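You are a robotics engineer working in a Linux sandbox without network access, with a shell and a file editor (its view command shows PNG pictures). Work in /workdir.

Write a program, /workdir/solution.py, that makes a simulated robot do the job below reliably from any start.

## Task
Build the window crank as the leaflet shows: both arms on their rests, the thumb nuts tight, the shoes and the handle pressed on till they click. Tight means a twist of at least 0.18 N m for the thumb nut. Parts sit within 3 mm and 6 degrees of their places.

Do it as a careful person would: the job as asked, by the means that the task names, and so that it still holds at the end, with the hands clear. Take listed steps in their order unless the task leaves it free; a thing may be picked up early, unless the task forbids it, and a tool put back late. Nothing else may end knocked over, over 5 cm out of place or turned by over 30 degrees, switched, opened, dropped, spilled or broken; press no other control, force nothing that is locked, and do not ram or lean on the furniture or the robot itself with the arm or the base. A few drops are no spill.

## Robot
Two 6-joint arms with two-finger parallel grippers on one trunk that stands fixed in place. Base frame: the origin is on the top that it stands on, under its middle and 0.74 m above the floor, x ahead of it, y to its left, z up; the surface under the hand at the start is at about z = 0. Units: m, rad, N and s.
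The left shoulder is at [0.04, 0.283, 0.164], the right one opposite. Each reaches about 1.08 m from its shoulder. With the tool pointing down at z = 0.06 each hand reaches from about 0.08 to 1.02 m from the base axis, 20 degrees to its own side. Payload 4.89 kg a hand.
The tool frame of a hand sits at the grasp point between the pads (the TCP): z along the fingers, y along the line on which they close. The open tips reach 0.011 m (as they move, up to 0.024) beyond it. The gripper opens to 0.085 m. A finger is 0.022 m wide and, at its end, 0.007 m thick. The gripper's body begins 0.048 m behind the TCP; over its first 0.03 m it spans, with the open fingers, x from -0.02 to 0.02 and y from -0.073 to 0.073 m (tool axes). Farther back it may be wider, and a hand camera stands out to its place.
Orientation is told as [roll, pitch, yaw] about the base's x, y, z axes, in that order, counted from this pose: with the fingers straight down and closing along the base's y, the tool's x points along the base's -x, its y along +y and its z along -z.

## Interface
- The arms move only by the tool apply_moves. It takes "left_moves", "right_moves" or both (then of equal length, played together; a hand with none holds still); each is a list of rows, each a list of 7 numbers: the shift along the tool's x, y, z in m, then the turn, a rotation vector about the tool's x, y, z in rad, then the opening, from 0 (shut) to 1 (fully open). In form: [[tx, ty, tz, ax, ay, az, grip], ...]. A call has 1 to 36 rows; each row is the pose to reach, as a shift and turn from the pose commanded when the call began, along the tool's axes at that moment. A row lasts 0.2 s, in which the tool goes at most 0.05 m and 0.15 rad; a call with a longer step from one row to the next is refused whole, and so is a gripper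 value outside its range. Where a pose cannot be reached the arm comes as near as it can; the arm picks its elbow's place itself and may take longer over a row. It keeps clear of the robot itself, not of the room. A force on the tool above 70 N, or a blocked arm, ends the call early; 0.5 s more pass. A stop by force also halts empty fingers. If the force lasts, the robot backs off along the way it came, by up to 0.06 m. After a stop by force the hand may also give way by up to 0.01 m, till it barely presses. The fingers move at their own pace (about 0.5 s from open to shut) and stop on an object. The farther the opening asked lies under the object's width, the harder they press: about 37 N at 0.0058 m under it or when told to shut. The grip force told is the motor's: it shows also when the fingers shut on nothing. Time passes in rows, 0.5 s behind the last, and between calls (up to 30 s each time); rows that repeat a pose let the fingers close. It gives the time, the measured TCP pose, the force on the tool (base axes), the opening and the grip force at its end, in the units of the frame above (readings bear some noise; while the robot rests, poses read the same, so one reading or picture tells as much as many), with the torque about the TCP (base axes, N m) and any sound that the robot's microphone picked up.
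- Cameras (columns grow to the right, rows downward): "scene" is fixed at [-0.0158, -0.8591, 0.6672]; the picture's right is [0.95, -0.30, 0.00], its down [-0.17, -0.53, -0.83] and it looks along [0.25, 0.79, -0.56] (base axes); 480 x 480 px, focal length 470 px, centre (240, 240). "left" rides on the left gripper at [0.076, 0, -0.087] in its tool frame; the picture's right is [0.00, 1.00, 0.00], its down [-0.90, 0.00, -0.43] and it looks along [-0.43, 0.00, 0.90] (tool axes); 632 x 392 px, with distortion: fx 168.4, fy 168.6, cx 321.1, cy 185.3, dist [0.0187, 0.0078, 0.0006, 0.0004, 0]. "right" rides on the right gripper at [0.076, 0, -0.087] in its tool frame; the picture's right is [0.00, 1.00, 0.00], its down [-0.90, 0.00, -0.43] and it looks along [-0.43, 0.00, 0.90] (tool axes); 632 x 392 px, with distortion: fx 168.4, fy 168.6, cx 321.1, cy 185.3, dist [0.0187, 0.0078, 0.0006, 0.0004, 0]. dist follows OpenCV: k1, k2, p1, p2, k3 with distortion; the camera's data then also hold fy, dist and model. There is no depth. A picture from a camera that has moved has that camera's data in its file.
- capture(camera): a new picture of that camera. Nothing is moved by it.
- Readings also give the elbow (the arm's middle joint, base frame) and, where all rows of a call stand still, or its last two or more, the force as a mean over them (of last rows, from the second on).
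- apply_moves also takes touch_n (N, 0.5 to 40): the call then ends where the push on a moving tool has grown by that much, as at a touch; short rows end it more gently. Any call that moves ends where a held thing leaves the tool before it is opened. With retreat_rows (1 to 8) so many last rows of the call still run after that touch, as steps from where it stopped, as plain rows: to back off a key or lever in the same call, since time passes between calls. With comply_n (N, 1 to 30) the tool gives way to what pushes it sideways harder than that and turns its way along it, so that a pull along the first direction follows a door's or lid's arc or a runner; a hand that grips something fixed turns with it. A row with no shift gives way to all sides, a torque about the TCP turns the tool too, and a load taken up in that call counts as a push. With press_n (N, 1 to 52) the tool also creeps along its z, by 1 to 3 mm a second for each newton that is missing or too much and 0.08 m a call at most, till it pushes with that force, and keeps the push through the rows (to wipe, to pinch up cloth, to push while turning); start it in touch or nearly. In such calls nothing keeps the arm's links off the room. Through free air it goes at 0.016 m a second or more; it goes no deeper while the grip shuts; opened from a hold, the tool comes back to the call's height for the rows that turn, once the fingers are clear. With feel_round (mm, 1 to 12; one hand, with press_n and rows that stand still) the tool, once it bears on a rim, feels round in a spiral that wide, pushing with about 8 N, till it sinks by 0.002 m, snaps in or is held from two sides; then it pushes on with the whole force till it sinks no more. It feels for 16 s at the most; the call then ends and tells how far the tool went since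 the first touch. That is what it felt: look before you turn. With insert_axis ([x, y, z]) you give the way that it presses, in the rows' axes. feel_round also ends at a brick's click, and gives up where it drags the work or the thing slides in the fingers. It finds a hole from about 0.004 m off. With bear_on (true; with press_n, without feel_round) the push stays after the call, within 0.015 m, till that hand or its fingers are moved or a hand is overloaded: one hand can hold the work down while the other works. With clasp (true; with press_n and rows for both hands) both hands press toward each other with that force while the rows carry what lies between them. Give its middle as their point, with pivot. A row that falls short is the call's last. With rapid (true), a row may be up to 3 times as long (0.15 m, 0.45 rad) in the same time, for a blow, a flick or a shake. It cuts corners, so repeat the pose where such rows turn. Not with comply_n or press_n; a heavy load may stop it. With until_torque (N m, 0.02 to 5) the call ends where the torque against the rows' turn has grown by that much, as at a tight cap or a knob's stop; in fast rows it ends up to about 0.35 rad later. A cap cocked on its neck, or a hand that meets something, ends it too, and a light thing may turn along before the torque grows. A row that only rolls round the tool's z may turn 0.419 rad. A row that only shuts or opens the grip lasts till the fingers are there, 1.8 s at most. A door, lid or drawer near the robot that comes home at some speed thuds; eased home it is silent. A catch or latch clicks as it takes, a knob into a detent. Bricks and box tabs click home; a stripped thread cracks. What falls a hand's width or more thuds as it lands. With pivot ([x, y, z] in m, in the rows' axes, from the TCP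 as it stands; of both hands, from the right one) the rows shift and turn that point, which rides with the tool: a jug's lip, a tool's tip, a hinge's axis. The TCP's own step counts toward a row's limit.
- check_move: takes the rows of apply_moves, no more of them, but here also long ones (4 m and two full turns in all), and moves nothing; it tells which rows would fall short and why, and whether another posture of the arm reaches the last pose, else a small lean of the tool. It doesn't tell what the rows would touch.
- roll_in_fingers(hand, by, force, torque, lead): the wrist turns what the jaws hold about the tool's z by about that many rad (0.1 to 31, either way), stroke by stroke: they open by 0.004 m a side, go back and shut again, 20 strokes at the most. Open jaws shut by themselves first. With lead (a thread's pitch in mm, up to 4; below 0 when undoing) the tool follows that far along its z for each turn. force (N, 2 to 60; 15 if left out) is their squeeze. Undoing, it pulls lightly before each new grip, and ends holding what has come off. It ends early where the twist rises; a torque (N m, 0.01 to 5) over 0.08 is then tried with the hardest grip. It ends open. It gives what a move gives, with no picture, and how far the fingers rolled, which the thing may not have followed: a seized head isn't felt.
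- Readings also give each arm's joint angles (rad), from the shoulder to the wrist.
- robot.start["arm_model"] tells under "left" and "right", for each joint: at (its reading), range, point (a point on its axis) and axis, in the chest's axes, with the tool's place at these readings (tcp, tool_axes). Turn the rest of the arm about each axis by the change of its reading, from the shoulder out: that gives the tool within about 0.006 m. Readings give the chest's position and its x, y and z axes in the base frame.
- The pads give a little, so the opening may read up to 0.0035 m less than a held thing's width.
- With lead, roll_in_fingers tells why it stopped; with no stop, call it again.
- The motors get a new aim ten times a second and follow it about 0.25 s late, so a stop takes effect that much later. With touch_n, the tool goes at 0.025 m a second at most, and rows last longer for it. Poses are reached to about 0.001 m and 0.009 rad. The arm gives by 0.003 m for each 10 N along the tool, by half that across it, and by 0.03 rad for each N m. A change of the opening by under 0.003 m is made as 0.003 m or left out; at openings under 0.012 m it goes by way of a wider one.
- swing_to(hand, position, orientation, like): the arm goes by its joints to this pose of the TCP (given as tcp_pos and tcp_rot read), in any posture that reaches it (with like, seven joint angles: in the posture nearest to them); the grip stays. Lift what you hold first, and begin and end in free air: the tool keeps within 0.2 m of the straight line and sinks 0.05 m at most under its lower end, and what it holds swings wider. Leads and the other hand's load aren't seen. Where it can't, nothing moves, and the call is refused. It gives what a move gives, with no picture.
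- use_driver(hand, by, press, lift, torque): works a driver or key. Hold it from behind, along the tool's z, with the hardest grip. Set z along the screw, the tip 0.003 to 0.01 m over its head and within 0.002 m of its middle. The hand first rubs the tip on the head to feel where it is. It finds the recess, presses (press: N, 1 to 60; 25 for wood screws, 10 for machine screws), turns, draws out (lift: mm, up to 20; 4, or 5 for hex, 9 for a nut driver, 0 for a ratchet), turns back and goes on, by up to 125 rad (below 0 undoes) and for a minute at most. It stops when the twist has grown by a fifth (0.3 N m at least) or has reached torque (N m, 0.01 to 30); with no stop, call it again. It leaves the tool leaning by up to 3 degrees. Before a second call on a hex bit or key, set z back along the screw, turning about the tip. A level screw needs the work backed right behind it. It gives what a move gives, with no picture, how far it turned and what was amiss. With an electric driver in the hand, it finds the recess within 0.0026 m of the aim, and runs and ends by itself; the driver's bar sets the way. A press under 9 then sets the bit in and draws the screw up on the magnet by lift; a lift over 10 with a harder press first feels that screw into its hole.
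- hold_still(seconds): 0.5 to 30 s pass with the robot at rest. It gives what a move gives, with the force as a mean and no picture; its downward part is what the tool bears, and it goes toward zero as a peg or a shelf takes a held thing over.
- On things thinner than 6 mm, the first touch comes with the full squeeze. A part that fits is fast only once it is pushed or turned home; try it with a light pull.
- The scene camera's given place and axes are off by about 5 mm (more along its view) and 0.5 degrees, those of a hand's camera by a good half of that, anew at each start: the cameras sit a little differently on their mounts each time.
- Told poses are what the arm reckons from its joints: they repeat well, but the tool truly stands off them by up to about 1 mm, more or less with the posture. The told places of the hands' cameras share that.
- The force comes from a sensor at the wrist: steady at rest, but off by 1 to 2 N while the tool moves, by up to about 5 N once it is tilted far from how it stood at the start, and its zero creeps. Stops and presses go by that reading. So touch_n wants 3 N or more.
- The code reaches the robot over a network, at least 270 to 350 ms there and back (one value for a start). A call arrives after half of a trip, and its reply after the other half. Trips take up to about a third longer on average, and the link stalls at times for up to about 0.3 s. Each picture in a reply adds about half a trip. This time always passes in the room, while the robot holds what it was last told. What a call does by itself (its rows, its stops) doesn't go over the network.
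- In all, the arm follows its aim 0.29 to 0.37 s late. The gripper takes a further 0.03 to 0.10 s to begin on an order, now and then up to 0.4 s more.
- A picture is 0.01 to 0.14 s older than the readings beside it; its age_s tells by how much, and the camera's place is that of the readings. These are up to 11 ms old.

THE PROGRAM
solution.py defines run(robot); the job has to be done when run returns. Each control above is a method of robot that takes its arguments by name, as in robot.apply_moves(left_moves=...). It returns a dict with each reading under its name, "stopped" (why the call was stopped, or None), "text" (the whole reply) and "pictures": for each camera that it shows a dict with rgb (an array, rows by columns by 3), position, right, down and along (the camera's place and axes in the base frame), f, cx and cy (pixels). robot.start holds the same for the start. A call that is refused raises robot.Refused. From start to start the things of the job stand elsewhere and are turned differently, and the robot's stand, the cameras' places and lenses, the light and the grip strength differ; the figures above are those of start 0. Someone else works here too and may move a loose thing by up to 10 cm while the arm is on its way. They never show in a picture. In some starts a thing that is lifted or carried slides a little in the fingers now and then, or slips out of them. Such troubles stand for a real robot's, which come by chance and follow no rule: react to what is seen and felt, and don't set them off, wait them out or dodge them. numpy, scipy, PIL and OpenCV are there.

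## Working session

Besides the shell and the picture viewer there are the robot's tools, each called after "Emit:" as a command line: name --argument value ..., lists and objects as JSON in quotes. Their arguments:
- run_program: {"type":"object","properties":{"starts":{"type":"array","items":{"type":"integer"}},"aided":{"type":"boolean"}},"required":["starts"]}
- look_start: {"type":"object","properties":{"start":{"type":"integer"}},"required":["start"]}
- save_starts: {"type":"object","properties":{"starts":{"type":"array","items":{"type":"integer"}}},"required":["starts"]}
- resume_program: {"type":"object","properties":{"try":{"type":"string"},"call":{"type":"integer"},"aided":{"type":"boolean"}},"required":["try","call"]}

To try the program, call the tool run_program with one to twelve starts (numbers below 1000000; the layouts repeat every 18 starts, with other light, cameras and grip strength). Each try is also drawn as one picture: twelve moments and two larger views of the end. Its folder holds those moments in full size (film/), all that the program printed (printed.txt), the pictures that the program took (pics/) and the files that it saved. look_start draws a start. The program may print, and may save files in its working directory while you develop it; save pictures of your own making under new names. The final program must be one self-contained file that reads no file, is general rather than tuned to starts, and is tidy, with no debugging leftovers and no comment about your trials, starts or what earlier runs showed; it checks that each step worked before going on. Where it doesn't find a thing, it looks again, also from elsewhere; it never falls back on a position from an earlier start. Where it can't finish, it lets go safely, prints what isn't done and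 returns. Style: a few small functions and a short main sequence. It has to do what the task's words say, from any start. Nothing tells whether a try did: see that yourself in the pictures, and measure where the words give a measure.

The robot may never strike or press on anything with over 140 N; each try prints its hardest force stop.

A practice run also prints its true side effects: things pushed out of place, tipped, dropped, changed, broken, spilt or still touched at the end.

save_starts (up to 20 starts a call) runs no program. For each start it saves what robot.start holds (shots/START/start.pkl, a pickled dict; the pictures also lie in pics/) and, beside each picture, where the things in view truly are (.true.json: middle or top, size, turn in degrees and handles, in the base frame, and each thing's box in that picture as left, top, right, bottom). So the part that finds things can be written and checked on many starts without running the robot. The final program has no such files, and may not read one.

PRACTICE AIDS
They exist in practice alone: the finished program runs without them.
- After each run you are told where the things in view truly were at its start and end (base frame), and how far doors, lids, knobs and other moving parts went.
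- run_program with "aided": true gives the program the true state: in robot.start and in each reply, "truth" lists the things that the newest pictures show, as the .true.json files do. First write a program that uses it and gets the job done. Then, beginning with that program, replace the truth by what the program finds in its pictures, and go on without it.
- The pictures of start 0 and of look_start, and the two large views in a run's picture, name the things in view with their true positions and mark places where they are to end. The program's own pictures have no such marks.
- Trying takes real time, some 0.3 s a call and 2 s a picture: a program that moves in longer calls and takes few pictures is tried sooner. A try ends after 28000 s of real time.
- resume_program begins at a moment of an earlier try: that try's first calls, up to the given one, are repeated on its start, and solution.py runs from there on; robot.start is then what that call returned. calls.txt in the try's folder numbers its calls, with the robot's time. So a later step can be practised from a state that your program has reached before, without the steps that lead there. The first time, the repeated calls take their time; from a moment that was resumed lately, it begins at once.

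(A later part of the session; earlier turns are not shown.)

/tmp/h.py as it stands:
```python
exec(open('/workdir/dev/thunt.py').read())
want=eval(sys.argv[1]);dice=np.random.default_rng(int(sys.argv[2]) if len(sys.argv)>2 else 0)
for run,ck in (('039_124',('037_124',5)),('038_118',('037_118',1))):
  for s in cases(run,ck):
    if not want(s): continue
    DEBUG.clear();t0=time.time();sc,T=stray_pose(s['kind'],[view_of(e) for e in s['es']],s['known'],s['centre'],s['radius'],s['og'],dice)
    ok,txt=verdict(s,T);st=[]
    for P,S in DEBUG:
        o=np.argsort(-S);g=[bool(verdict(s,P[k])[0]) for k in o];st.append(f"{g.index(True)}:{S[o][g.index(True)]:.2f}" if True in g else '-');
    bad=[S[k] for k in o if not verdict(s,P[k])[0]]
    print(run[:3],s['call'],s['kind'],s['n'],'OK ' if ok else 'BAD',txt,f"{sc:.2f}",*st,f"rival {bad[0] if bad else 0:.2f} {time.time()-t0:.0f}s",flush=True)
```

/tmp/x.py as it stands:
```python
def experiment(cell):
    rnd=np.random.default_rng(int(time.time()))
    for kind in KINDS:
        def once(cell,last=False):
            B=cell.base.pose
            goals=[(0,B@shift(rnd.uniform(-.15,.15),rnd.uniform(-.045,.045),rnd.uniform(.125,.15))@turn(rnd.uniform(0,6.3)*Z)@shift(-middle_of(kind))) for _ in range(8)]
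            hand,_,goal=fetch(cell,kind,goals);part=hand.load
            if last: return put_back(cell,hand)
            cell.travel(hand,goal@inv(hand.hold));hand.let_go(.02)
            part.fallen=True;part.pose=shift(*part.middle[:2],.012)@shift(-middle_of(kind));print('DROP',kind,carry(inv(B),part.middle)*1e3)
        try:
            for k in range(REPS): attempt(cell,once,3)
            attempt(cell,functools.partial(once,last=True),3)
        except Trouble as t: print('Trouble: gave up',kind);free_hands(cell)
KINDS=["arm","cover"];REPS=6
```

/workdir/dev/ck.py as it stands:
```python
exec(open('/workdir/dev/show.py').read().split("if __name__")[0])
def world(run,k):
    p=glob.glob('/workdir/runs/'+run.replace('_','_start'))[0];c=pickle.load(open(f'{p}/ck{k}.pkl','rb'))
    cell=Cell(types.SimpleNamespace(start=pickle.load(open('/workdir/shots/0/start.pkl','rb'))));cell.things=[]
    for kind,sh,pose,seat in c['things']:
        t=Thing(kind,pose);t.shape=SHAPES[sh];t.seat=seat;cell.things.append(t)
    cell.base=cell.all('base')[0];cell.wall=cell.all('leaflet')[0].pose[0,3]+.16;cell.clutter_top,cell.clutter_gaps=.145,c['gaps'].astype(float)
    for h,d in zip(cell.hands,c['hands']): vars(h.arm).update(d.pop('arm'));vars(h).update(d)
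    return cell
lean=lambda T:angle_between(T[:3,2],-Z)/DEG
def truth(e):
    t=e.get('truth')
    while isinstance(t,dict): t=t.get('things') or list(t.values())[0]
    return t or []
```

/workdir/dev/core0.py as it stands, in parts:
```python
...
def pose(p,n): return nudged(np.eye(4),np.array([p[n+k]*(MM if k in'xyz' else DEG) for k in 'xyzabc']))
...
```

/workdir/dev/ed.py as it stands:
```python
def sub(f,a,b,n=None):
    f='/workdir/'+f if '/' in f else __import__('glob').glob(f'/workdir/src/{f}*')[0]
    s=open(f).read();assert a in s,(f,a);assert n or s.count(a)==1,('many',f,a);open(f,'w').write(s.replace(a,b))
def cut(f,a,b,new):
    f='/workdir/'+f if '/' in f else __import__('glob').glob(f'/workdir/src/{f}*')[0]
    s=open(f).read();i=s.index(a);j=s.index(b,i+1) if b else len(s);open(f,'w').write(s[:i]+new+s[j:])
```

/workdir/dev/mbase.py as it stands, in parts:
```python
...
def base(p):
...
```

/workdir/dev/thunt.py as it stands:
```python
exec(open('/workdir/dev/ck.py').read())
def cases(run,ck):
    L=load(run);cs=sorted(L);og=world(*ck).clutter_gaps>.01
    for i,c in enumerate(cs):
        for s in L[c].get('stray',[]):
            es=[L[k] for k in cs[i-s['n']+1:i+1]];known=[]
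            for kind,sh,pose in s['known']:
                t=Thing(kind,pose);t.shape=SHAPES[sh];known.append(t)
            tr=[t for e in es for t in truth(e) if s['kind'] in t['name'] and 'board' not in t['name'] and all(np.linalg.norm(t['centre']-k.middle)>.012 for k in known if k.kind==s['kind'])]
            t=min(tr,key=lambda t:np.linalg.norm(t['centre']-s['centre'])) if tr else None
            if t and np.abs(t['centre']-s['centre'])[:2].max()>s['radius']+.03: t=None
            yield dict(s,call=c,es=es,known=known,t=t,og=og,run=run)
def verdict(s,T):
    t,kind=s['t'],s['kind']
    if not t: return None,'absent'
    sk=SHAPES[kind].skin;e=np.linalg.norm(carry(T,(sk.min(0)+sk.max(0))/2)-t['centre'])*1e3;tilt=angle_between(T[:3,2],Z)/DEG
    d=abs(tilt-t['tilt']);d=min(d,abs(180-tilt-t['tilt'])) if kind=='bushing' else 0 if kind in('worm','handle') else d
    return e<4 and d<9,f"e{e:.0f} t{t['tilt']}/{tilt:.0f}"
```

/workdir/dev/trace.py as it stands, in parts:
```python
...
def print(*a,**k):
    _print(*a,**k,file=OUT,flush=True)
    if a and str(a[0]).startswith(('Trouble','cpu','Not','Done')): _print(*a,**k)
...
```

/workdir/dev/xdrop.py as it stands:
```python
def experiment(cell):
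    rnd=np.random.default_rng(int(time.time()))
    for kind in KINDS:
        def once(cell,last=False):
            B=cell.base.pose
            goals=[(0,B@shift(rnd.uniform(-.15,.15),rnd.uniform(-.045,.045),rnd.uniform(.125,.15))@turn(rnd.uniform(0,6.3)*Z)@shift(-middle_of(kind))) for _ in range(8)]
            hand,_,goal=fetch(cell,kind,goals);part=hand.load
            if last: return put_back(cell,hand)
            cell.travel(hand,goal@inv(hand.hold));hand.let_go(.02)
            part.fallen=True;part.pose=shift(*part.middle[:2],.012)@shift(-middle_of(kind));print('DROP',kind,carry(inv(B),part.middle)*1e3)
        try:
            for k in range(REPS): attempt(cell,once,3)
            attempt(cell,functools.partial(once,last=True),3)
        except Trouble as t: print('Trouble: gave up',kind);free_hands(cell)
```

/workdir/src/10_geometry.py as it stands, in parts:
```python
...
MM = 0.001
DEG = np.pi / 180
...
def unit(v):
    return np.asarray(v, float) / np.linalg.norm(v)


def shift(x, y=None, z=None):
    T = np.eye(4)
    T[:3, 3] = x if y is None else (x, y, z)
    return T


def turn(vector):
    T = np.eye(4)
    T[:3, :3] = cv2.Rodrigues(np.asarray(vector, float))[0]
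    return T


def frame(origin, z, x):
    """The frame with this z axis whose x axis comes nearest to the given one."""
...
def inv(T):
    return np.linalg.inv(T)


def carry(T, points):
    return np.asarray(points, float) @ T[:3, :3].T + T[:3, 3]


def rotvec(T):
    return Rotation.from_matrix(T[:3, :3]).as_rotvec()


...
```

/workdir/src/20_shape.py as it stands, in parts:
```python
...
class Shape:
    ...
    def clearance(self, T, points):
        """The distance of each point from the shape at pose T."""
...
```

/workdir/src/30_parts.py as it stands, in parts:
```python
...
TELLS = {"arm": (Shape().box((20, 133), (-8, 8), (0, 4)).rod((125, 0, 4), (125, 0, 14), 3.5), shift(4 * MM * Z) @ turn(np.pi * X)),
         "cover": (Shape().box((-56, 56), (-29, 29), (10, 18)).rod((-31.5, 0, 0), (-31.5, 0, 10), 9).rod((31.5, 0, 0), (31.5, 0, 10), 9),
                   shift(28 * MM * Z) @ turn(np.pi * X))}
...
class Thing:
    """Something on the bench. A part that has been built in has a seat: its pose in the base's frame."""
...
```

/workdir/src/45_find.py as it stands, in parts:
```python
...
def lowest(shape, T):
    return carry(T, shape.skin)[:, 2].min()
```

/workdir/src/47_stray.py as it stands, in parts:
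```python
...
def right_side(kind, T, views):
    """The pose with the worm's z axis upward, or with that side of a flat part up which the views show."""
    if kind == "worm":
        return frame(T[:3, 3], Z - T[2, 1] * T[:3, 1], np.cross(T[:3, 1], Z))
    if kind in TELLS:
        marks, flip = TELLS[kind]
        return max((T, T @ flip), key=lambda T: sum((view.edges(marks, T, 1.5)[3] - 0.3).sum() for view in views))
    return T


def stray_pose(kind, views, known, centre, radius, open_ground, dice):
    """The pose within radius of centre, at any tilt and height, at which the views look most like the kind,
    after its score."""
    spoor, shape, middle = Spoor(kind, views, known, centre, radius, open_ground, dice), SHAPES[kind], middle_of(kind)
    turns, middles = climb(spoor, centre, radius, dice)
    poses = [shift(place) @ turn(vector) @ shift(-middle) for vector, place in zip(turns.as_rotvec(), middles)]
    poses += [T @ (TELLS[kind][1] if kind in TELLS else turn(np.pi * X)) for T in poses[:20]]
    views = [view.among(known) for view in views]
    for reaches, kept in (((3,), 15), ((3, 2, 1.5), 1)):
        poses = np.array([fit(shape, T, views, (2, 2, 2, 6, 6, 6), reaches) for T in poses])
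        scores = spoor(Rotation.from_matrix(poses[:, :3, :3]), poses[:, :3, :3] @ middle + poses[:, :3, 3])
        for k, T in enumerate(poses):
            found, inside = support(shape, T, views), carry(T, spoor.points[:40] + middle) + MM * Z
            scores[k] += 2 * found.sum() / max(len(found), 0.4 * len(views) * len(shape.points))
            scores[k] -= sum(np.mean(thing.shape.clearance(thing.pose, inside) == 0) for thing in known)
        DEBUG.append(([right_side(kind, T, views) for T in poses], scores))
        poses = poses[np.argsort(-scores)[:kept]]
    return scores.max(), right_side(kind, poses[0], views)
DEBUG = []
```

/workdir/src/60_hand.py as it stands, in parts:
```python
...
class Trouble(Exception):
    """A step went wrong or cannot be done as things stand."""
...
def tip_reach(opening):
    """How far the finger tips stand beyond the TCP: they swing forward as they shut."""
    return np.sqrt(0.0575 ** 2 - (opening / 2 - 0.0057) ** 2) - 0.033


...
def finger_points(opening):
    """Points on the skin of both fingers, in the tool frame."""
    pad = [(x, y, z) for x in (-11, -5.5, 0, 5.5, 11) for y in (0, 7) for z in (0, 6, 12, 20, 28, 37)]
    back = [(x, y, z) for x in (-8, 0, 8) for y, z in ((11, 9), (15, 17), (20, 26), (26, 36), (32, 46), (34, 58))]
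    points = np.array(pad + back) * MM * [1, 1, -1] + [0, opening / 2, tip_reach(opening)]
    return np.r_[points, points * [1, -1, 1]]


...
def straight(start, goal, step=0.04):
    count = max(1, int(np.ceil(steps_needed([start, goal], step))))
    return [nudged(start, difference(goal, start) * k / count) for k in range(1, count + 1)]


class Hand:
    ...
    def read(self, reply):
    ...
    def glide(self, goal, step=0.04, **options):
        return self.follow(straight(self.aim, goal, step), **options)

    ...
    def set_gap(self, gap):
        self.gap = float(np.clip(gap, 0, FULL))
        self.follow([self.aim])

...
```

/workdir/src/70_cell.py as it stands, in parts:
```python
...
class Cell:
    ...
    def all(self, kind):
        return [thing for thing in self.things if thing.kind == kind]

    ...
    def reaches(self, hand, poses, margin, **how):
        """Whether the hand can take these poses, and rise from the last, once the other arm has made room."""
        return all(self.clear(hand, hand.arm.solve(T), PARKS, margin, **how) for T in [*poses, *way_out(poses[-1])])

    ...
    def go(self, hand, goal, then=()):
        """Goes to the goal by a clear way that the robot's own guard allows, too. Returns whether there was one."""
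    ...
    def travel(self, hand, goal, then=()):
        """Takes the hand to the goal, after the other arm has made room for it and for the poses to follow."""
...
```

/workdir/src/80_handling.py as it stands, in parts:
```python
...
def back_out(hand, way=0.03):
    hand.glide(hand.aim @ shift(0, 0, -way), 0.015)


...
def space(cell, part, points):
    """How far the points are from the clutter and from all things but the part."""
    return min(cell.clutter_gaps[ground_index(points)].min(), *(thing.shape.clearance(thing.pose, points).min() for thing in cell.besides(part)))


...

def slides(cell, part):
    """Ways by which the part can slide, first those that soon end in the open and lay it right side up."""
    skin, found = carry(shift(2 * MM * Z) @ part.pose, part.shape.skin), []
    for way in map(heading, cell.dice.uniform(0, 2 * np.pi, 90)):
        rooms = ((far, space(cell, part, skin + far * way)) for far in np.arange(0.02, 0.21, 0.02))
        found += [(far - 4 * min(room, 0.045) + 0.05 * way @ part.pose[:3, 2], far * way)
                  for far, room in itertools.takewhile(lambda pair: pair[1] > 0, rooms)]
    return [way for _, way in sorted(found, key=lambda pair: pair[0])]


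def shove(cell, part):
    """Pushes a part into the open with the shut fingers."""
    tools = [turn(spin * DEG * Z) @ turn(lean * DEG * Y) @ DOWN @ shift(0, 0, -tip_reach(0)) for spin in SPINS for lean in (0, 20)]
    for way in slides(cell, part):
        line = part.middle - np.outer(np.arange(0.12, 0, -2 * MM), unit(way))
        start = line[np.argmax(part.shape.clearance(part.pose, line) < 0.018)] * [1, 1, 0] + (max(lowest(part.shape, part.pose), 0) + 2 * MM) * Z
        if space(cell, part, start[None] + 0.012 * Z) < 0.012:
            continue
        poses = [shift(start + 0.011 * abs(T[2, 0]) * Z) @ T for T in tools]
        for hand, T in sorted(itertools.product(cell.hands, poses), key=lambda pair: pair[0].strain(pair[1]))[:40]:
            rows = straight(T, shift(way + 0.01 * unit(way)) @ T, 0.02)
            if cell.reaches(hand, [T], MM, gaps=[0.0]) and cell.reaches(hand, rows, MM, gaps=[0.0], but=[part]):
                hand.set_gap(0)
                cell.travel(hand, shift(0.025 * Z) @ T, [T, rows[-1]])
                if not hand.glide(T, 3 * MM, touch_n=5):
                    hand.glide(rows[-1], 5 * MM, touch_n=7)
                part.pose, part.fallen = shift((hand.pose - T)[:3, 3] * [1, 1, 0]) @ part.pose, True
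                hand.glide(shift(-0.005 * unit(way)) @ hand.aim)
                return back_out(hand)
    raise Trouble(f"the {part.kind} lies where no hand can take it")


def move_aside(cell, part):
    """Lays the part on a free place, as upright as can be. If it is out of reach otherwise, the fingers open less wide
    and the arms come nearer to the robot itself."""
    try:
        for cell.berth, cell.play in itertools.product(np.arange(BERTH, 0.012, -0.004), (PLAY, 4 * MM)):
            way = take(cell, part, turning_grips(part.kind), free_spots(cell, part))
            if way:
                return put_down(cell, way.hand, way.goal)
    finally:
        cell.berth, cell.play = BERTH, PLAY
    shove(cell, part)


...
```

```bash
cd /workdir; python3 - <<'E'
exec(open('dev/ed.py').read())
sub('47','''    poses += [T @ (TELLS[kind][1] if kind in TELLS else turn(np.pi * X)) for T in poses[:20]]
''','''    if kind in TELLS:
        poses = [T if T[2, 2] > 0 else T @ TELLS[kind][1] for T in poses]
    else:
        poses += [T @ turn(np.pi * X) for T in poses[:20]]
''')
sub('47','(((3,), 15), ((3, 2, 1.5), 1))','(((4,), 15), ((3, 2, 1.5), 1))')
E
(./py /tmp/h.py "lambda s:s['kind']=='arm' and s['n']==6 and s['call']<600" > /tmp/o1 & ./py /tmp/h.py "lambda s:s['kind']=='arm' and s['n']==6 and s['call']>600" > /tmp/o2; wait); cat /tmp/o1 /tmp/o2 | grep -v pictures
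cat > /tmp/p.py <<'E'
exec(open('/workdir/dev/ck.py').read())
cell=world('037_124',5);B=cell.base.pose
class Stop(Exception): pass
def fake(hand,goal,then=()): raise Stop(hand.side,carry(inv(B),then[0][:3,3])*1e3,carry(inv(B),then[1][:3,3])*1e3,lean(then[0]))
cell.travel=fake
for h in cell.hands: h.set_gap=lambda g:None
for kind,T in (('cover',shift(.115,.082,0)),('cover',shift(0,.082,0)),('cover',shift(0,-.08,0)),('arm',shift(-.05,-.068,0)),('arm',shift(.05,.085,.022)@turn(np.pi/2*X)),('bushing',shift(-.13,-.057,.011)@turn(.7*Z)@turn(np.pi/2*X)),('bushing',shift(0,.056,.011)@turn(np.pi/2*Y)),('handle',shift(0,-.045,.0094))):
    part=Thing(kind,B@T);cell.things.append(part);t0=time.time()
    try: shove(cell,part)
    except Exception as e: print(kind,carry(inv(B),part.middle)*1e3,f"{time.time()-t0:.0f}s",*e.args)
    cell.things.remove(part)
E
./py /tmp/p.py
```

```text
039 258 arm 6 OK  e1 t0/0 2.13 0:2.13 0:2.13 rival 0.00 15s
039 293 arm 6 OK  e1 t176/176 3.27 0:3.27 0:3.27 rival 0.00 14s
039 425 arm 6 OK  e1 t35/35 1.63 0:1.60 0:1.63 rival 0.00 13s
039 527 arm 6 BAD absent 1.76 - - rival 1.76 12s
039 560 arm 6 OK  e2 t0/2 3.01 0:3.02 0:3.01 rival 0.00 13s
039 597 arm 6 OK  e1 t149/148 2.35 0:2.35 0:2.35 rival 0.00 14s
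039 627 arm 6 OK  e1 t149/149 2.23 0:2.23 0:2.23 rival 0.00 14s
039 660 arm 6 OK  e2 t0/1 3.17 0:3.16 0:3.17 rival 0.00 13s
039 697 arm 6 OK  e2 t44/45 1.86 0:1.80 0:1.86 rival 1.55 14s
039 799 arm 6 BAD absent 1.54 - - rival 1.54 13s
039 901 arm 6 OK  e2 t44/45 1.95 0:1.88 0:1.95 rival 1.69 13s
039 1007 arm 6 BAD absent -0.03 - - rival -0.03 13s
cover [115.  82.   9.] 0s right [39.5 68.5 28.6] [68.3 76.9 28.5] 19.999999999999993
cover [ 0. 82.  9.] 0s left [-68.5  73.7  28.6] [-39.2  80.   28.5] 19.999999999999993
cover [  0. -80.   9.] 1s right [ 74.  -77.5  26.1] [ 44.  -78.5  26.1] 0.0
arm [  5.5 -68.    7. ] 2s the arm lies where no hand can take it
arm [105.5  78.   22. ] 0s right [119.   63.3  26.1] [98.7 85.4 26.2] 0.0
bushing [-130.  -57.   11.] 0s the bushing lies where no hand can take it
bushing [ 0. 56. 11.] 0s the bushing lies where no hand can take it
handle [ 26.6 -68.1   9.4] 6s the handle lies where no hand can take it
```

```bash
cd /workdir; python3 - <<'E'
exec(open('dev/ed.py').read())
cut('80','def slides(','def move_aside','''def slides(cell, part):
    """Ways by which the part can slide, first those that soon end in the open and lay it right side up."""
    skin, found = carry(shift(2 * MM * Z) @ part.pose, part.shape.skin), []
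    for way in map(heading, cell.dice.uniform(0, 2 * np.pi, 90)):
        rooms = ((far, space(cell, part, skin + far * way)) for far in np.arange(0.02, 0.25, 0.02))
        costs = [(far - 10 * min(room, 0.045) + 0.08 * way @ part.pose[:3, 2], far * way)
                 for far, room in itertools.takewhile(lambda pair: pair[1] > 0, rooms)]
        found += sorted(costs, key=lambda pair: pair[0])[:1]
    return [way for _, way in sorted(found, key=lambda pair: pair[0])]


def pushes(cell, part):
    """Tool poses with the back of a shut finger behind the part, each with the way that it is to go."""
    floor = max(lowest(part.shape, part.pose), 0) + 2 * MM
    for way in slides(cell, part):
        for aim in [part.middle, *cell.dice.choice(carry(part.pose, part.shape.skin), 8)]:
            line = aim - np.outer(np.arange(0.2, 0, -2 * MM), unit(way))
            start = line[np.argmax(part.shape.clearance(part.pose, line) < 0.02)] * [1, 1, 0] + floor * Z
            for lean, side in itertools.product(np.array([0, 20, -20, 35, -35]) * DEG, (1, -1)):
                tip = frame(start + 0.011 * abs(np.sin(lean)) * Z, -Z, side * np.cross(way, Z)) @ turn(lean * Y)
                if space(cell, part, carry(tip @ shift(0, 0, -tip_reach(0)), finger_points(0.0))) > MM:
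                    yield tip @ shift(0, 0, -tip_reach(0)), way + 0.012 * unit(way)


def shove(cell, part):
    """Pushes a part that cannot be gripped into the open."""
    for (T, way), hand in itertools.product(itertools.islice(pushes(cell, part), 600), cell.hands):
        rows = straight(T, shift(way) @ T, 0.02)
        if cell.reaches(hand, [T], MM, gaps=[0.0]) and cell.reaches(hand, rows, MM, gaps=[0.0], but=[part]):
            hand.set_gap(0)
            cell.travel(hand, T @ shift(0, 0, -0.03), [T, rows[-1]])
            if not hand.glide(T, 3 * MM, touch_n=5):
                hand.glide(rows[-1], 5 * MM, touch_n=7)
            part.pose, part.fallen = shift((hand.pose - T)[:3, 3] * [1, 1, 0]) @ part.pose, True
            hand.glide(shift(-0.005 * unit(way)) @ hand.aim)
            return back_out(hand)
    raise Trouble(f"the {part.kind} lies where no hand can take it")


''')
E
./py /tmp/p.py
```

```text
cover [115.  82.   9.] 4s left [191.7  64.9  28.4] [164.8  82.3  28.4] 19.999999999999993
cover [ 0. 82.  9.] 3s left [-79.1  71.5  28.6] [-50.3  85.4  28.5] 19.999999999999993
cover [  0. -80.   9.] 4s right [-84.6 -72.7  28.2] [ -31.5 -121.3   28.1] 34.999999999999986
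arm [  5.5 -68.    7. ] 4s right [-99.8 -70.2  28.2] [ -33.  -133.5   28.1] 34.999999999999986
arm [105.5  78.   22. ] 2s right [191.4  56.2  26.1] [166.2  75.9  26.1] 0.0
bushing [-130.  -57.   11.] 4s left [-161.3  -60.8   26.5] [   4.1 -108.2   26.3] 0.0
bushing [ 0. 56. 11.] 4s left [27.3 67.5 28.7] [-121.3   99.4   28.9] 19.999999999999993
handle [ 26.6 -68.1   9.4] 3s left [ 86.7 -72.3  28.4] [  22.4 -138.1   28.5] 19.999999999999993
```

```bash
cd /workdir; python3 - <<'E'
exec(open('dev/ed.py').read())
sub('80','''    for way in map(heading, cell.dice.uniform(0, 2 * np.pi, 90)):
        rooms = ((far, space(cell, part, skin + far * way)) for far in np.arange(0.02, 0.25, 0.02))''','''    for way in map(heading, rotvec(cell.base.pose)[2] + np.arange(0, 360, 5) * DEG):
        rooms = ((far, space(cell, part, skin + far * way)) for far in np.arange(0.02, 0.33, 0.02))''')
sub('47','''        DEBUG.append(([right_side(kind, T, views) for T in poses], scores))
''','')
sub('47','''DEBUG = []
''','')
sub('dev/xdrop.py','rnd.uniform(.125,.15)','rnd.uniform(.135,.16)')
E
./py /tmp/p.py | head -n 3; (cat dev/xdrop.py; echo 'KINDS=["nut","shoe","handle"];REPS=4') > /tmp/x.py; ./mk /workdir/runs/037_start124/ck7.pkl 7 /tmp/x.py
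```

```text
cover [115.  82.   9.] 3s left [34.5 75.  28.6] [60.7 93.4 28.5] 19.999999999999993
cover [ 0. 82.  9.] 2s left [-75.8  67.1  28.6] [-46.8  80.6  28.5] 19.999999999999993
cover [  0. -80.   9.] 3s left [ 75.4 -86.1  26.1] [  29.1 -141.3   26.1] 0.0
        except Trouble as t: print('Trouble: gave up',kind);free_hands(cell)
KINDS=["nut","shoe","handle"];REPS=4
Traceback (most recent call last):
  File "/tmp/p.py", line 9, in <module>
    try: shove(cell,part)
         ~~~~~^^^^^^^^^^^
  File "/workdir/src/80_handling.py", line 242, in shove
    cell.travel(hand, T @ shift(0, 0, -0.03), [T, rows[-1]])
    ~~~~~~~~~~~^^^^^^^^^^^^^^^^^^^^^^^^^^^^^^^^^^^^^^^^^^^^^
  File "/tmp/p.py", line 4, in fake
    def fake(hand,goal,then=()): raise Stop(hand.side,carry(inv(B),then[0][:3,3])*1e3,carry(inv(B),then[1][:3,3])*1e3,lean(then[0]))
                                 ^^^^^^^^^^^^^^^^^^^^^^^^^^^^^^^^^^^^^^^^^^^^^^^^^^^^^^^^^^^^^^^^^^^^^^^^^^^^^^^^^^^^^^^^^^^^^^^^^^^
Stop: ('right', array([-95.4, -69.3,  28.5]), array([ -24.9, -128.5,   28.5]), np.float64(19.999999999999993))

During handling of the above exception, another exception occurred:

Traceback (most recent call last):
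  File "/tmp/p.py", line 10, in <module>
    except Exception as e: print(kind,carry(inv(B),part.middle)*1e3,f"{time.time()-t0:.0f}s",*e.args)
                           ~~~~~^^^^^^^^^^^^^^^^^^^^^^^^^^^^^^^^^^^^^^^^^^^^^^^^^^^^^^^^^^^^^^^^^^^^^
BrokenPipeError: [Errno 32] Broken pipe
```

Emit:
resume_program --try "037_start124" --call 334 --aided true

```text
start 124: the program ran to its end; ended at 4556 s after 1460 calls; force stops 0; side effects: none; picture: runs/040_start124/film.png
truly, at the start (base frame, m): crank operator base middle [0.364, -0.02, 0.056], turned -93.0 degrees; bushing middle [0.204, 0.164, 0.006], turned -114.0 degrees; gear arm middle [0.373, 0.32, 0.028], turned 180.0 degrees; gear arm middle [0.373, 0.23, 0.028], turned 180.0 degrees; worm shaft middle [0.386, -0.274, 0.025], turned -87.0 degrees; gear cover middle [0.199, -0.438, 0.013], turned 8.0 degrees; slide shoe middle [0.223, 0.218, 0.016], turned -150.0 degrees; thumb nut middle [0.41, -0.308, 0.018], turned -79.0 degrees; slide shoe middle [0.176, 0.236, 0.007], turned 146.0 degrees; thumb nut middle [0.276, -0.293, 0.018], turned -122.0 degrees; crank handle middle [0.203, -0.335, 0.019], turned -17.0 degrees; leaflet middle [0.594, -0.015, 0.133], turned -90.0 degrees; worm parts board middle [0.314, -0.329, 0.013], turned -87.0 degrees; faucet body middle [0.4, 0.64, 0.071], turned -90.0 degrees
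truly, at the end (base frame, m): crank operator base middle [0.364, -0.02, 0.056], turned -93.0 degrees; gear arm middle [0.361, -0.108, 0.085], turned -92.0 degrees; gear arm middle [0.369, 0.068, 0.085], turned 87.0 degrees; worm shaft middle [0.349, -0.019, 0.08], turned -94.0 degrees; gear cover middle [0.364, -0.019, 0.092], turned -92.0 degrees; slide shoe middle [0.526, -0.401, 0.009], turned 75.0 degrees; thumb nut middle [0.219, -0.05, 0.009], turned 46.0 degrees; slide shoe middle [0.25, 0.1, 0.007], turned -84.0 degrees; thumb nut middle [0.276, -0.293, 0.018], turned -122.0 degrees; crank handle middle [0.22, -0.14, 0.01], turned 100.0 degrees; worm parts board middle [0.314, -0.329, 0.013], turned -87.0 degrees; leaflet middle [0.594, -0.015, 0.133], turned -90.0 degrees; gear parts board middle [0.33, 0.275, 0.011], turned -90.0 degrees
Trouble: the fingers did not close on the nut
Trouble: the fingers did not close on the shoe
Trouble: the handle could not be stood up
Trouble: the handle could not be stood up
cpu 1226 calls 1794
```

```bash
cd /workdir; ./tx 040_124 1 90 | grep -v " inspect .* True.*tilt0 \| plan .*lean0/0"; cat > /tmp/p2.py <<'E'
exec(open('/workdir/dev/ck.py').read())
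cell=world('037_124',5);B=cell.base.pose;print(carry(inv(B),carry(cell.all('leaflet')[0].pose,[[-.21,0,0],[.21,0,0]]))*1e3)
for b in cell.all('board'): print(carry(inv(B),carry(b.pose,[[x,y,0] for x in(-.09,.09) for y in (-.145,.145)]))[:,:2].ravel()*1e3)
E
./py /tmp/p2.py
```

```text
== step 7 at call 334
DROP nut [-145.2 -23.2 12.1] h2.72 h2.54
 #378 HUNT nut True b[-235.7 -121.1 22.4] 18s ERR[0.3 0.2 0.2] t90/90
 #387 inspect nut True [255. 222.1 21.6] tilt90 6s ERR[ 0.3 0.1 -0.4] t90/90
 plan nut 0s right cost4.2 lean30/45 goal[250. 100.5 13.2] tilt15
Trouble: the fingers did not close on the nut
 #415 inspect nut True [254.7 222.1 22. ] tilt90 6s ERR[ 0.1 0. -0. ] t90/90
 plan nut 1s right cost5.9 lean15/60 goal[250. 70.8 17.5] tilt15
DROP nut [ -9.1 -26.8 12.2] h1.98 h1.68
 #472 HUNT nut True b[ -9.7 -26.3 111.4] 21s ERR[3.7 2.5 2.4] t0/94
 plan nut 0s right cost3.8 lean34/45 goal[250. -19.2 13.2] tilt15 h2.39 h2.20
 #507 HUNT nut True b[ 4.9 -115.7 13.2] 20s ERR[-0. 0.1 0.1] t90/91
 #516 inspect nut True [248.2 -17.7 13.4] tilt90 8s ERR[0.2 0.2 0.4] t90/90
 plan nut 0s right cost1.4 lean60/30 goal[250. -19.2 11.9] tilt0
DROP nut [-73.4 -8.2 12.3] h2.46 h2.53
 #572 HUNT nut True b[-73.1 -7.9 93.1] 21s ERR[-0.2 0.5 -1.3] t0/0
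 #607 HUNT nut True b[ -83.2 -118.9 11.7] 20s ERR[ 0.6 0.3 -0.8] t0/1
DROP nut [-22.4 -0.7 12.2] h2.31 h2.15
 #644 HUNT nut True b[ 14. -6.9 105.7] 20s ERR[-0. -0.7 -0.3] t180/178
 plan nut 5s left cost11.6 lean58/30 goal[250. -49.2 13.7] tilt90 h2.38 h2.48
 #682 HUNT nut True b[ 37.6 -114.5 12.5] 21s ERR[-0. 0.2 -0.6] t90/90
 #691 inspect nut True [247.5 -50.7 12.3] tilt89 9s ERR[ 0. 0. -0.7] t90/89
 plan nut 0s right cost5.1 lean14/60 goal[220. -49.2 14. ] tilt15
 #727 HOLD nut x-1 d[-0.2 -0.2 0.5] r[-0.1 1.3 0. ] ev33>41 ERR[-0.5 -0.1 0.2] t0/2 0s
DROP shoe [146.5 8. 11.9] h1.15
 hunt shoe -0.67
 #775 HUNT shoe False b[ 52.6 -17.4 71.4] 18s ERR[ 167.3 -306.6 64.4] t0/93
 #781 inspect shoe False [343.6 -70.6 71.4] tilt93 1s ERR[ 167.3 -306.6 64.4] t0/93
DROP shoe [15.8 7.5 12.1] h2.37 h1.72
 #820 HUNT shoe True b[ 16.1 8.3 108.1] 18s ERR[1. 0.3 0. ] t0/92
 plan shoe 0s right cost3.6 lean32/30 goal[250. 40.8 11.4] tilt30 h2.43 h1.66
 #854 HUNT shoe True b[ -50.1 -116. 8.9] 17s ERR[ 0.4 0.2 -0.4] t86/85
 #864 inspect shoe True [250.1 37. 9.2] tilt86 6s ERR[0.2 0.2 0.2] t86/86
 plan shoe 0s right cost2.6 lean41/15 goal[250. 40.8 10.8] tilt30
DROP shoe [-14.1 -36.3 12.2] h1.89 h1.71
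 #919 HUNT shoe True b[-174.5 -86.6 9.5] 17s ERR[ 0.8 -0.4 0. ] t86/85
 #928 inspect shoe True [285.9 160.3 8.2] tilt84 5s ERR[ 0.1 0.4 -0.8] t86/84
 plan shoe 0s left cost3.1 lean24/30 goal[250. 100.8 10.8] tilt30
DROP shoe [-42.5 -16.7 12.2] h2.58 h1.88
 #980 HUNT shoe True b[-41.3 -17.5 109.5] 18s ERR[-1.7 -1. 1.3] t0/90
 plan shoe 1s left cost3.4 lean45/15 goal[250. 40.8 14.2] tilt30
Trouble: the fingers did not close on the shoe h2.64 h1.91
 #1010 HUNT shoe True b[-42.1 -16.4 108.5] 17s ERR[-0.3 -0.1 0.1] t0/83
 plan shoe 0s left cost3.1 lean23/30 goal[250. 100.9 10.8] tilt30 h2.65 h2.32
 #1043 HUNT shoe True b[-111.4 -113.8 8.7] 17s ERR[-0.4 0.2 -0.8] t86/86
 #1052 inspect shoe True [255.9 98.2 8.5] tilt85 5s ERR[-0.4 0.3 -0.5] t86/85
 plan shoe 0s left cost3.1 lean25/30 goal[250. 100.9 11. ] tilt30
 #1086 HOLD shoe x0 d[-0.2 0.1 0.3] r[ 0. -0.3 -0. ] ev3>5 ERR[-0. 0.5 -0.2] t0/0 0s
DROP handle [94.2 -1.5 12.2] h2.04 h2.08
 #1131 HUNT handle True b[88.5 24. 81.6] 23s ERR[-0.1 0.4 -0.6] t103/23
 plan handle 0s right cost0.2 lean23/0 goal[ 185.5 -132.3 10. ] tilt0 h2.86 h2.71
 #1166 HUNT handle True b[ 127.1 -138.1 9.3] 23s ERR[ 0.1 0.3 -0.8] t90/1
DROP handle [-106.9 -14.2 12.5] h2.05 h2.17
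 #1203 HUNT handle True b[-57.8 -67. 18.2] 23s ERR[-0.2 -0.7 0.8] t17/91
 plan handle 1s None
 #1212 shoved 3s to b[ 1.2 -108.6 18.1] h2.55 h2.43
 #1232 HUNT handle True b[-27.3 -88. 17.4] 25s ERR[ 0.2 -0.1 0.1] t17/90
 plan handle 1s None
 #1241 shoved 3s to b[ -5.2 -134.4 17.4] h2.69 h2.41
 #1260 HUNT handle True b[-19.9 -94.7 16.7] 24s ERR[ 0.1 -0.1 -0.6] t17/90
 plan handle 1s None
 #1267 shoved 2s to b[ -42. -141.8 16.7] h2.70 h2.53
 #1286 HUNT handle True b[-27.1 -99.8 16.7] 25s ERR[-0.6 0.3 -0.7] t17/91
 plan handle 1s None
 #1293 shoved 2s to b[ -53. -144.3 16.7] h2.57 h2.47
[[-222.5  121.9    1.7]
 [ 196.9  144.1   -1.6]]
[-373.9 -198.2 -390.3   91.3 -194.2 -188.  -210.6  101.5]
[ 236.4 -187.   206.4  101.4  415.4 -168.4  385.4  120.1]
```

```bash
cd /workdir && wc -l src/*.py && cat mk && ls runs | tail -5
```

```text
   81 src/10_geometry.py
  114 src/20_shape.py
  109 src/30_parts.py
  175 src/40_view.py
  113 src/45_find.py
  109 src/47_stray.py
   90 src/50_arm.py
  161 src/60_hand.py
  210 src/70_cell.py
  244 src/75_scout.py
  278 src/80_handling.py
  327 src/90_job.py
 2011 total
#!/bin/bash
# mk [resume-checkpoint] [stop] [experiment-file]
cd /workdir; cat src/*.py dev/trace.py > solution.py; echo "RESUME=${1:+'$1'}${1:-None}" | sed "s/'\(.*\)'.*/'\1'/" >> solution.py; echo "STOP=${2:-99}" >> solution.py; [ -n "$3" ] && cat $3 >> solution.py; python3 -m py_compile solution.py; tail -n 2 solution.py | cut -c1-100
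037_start124
037_start125
038_start118
039_start124
040_start124
```

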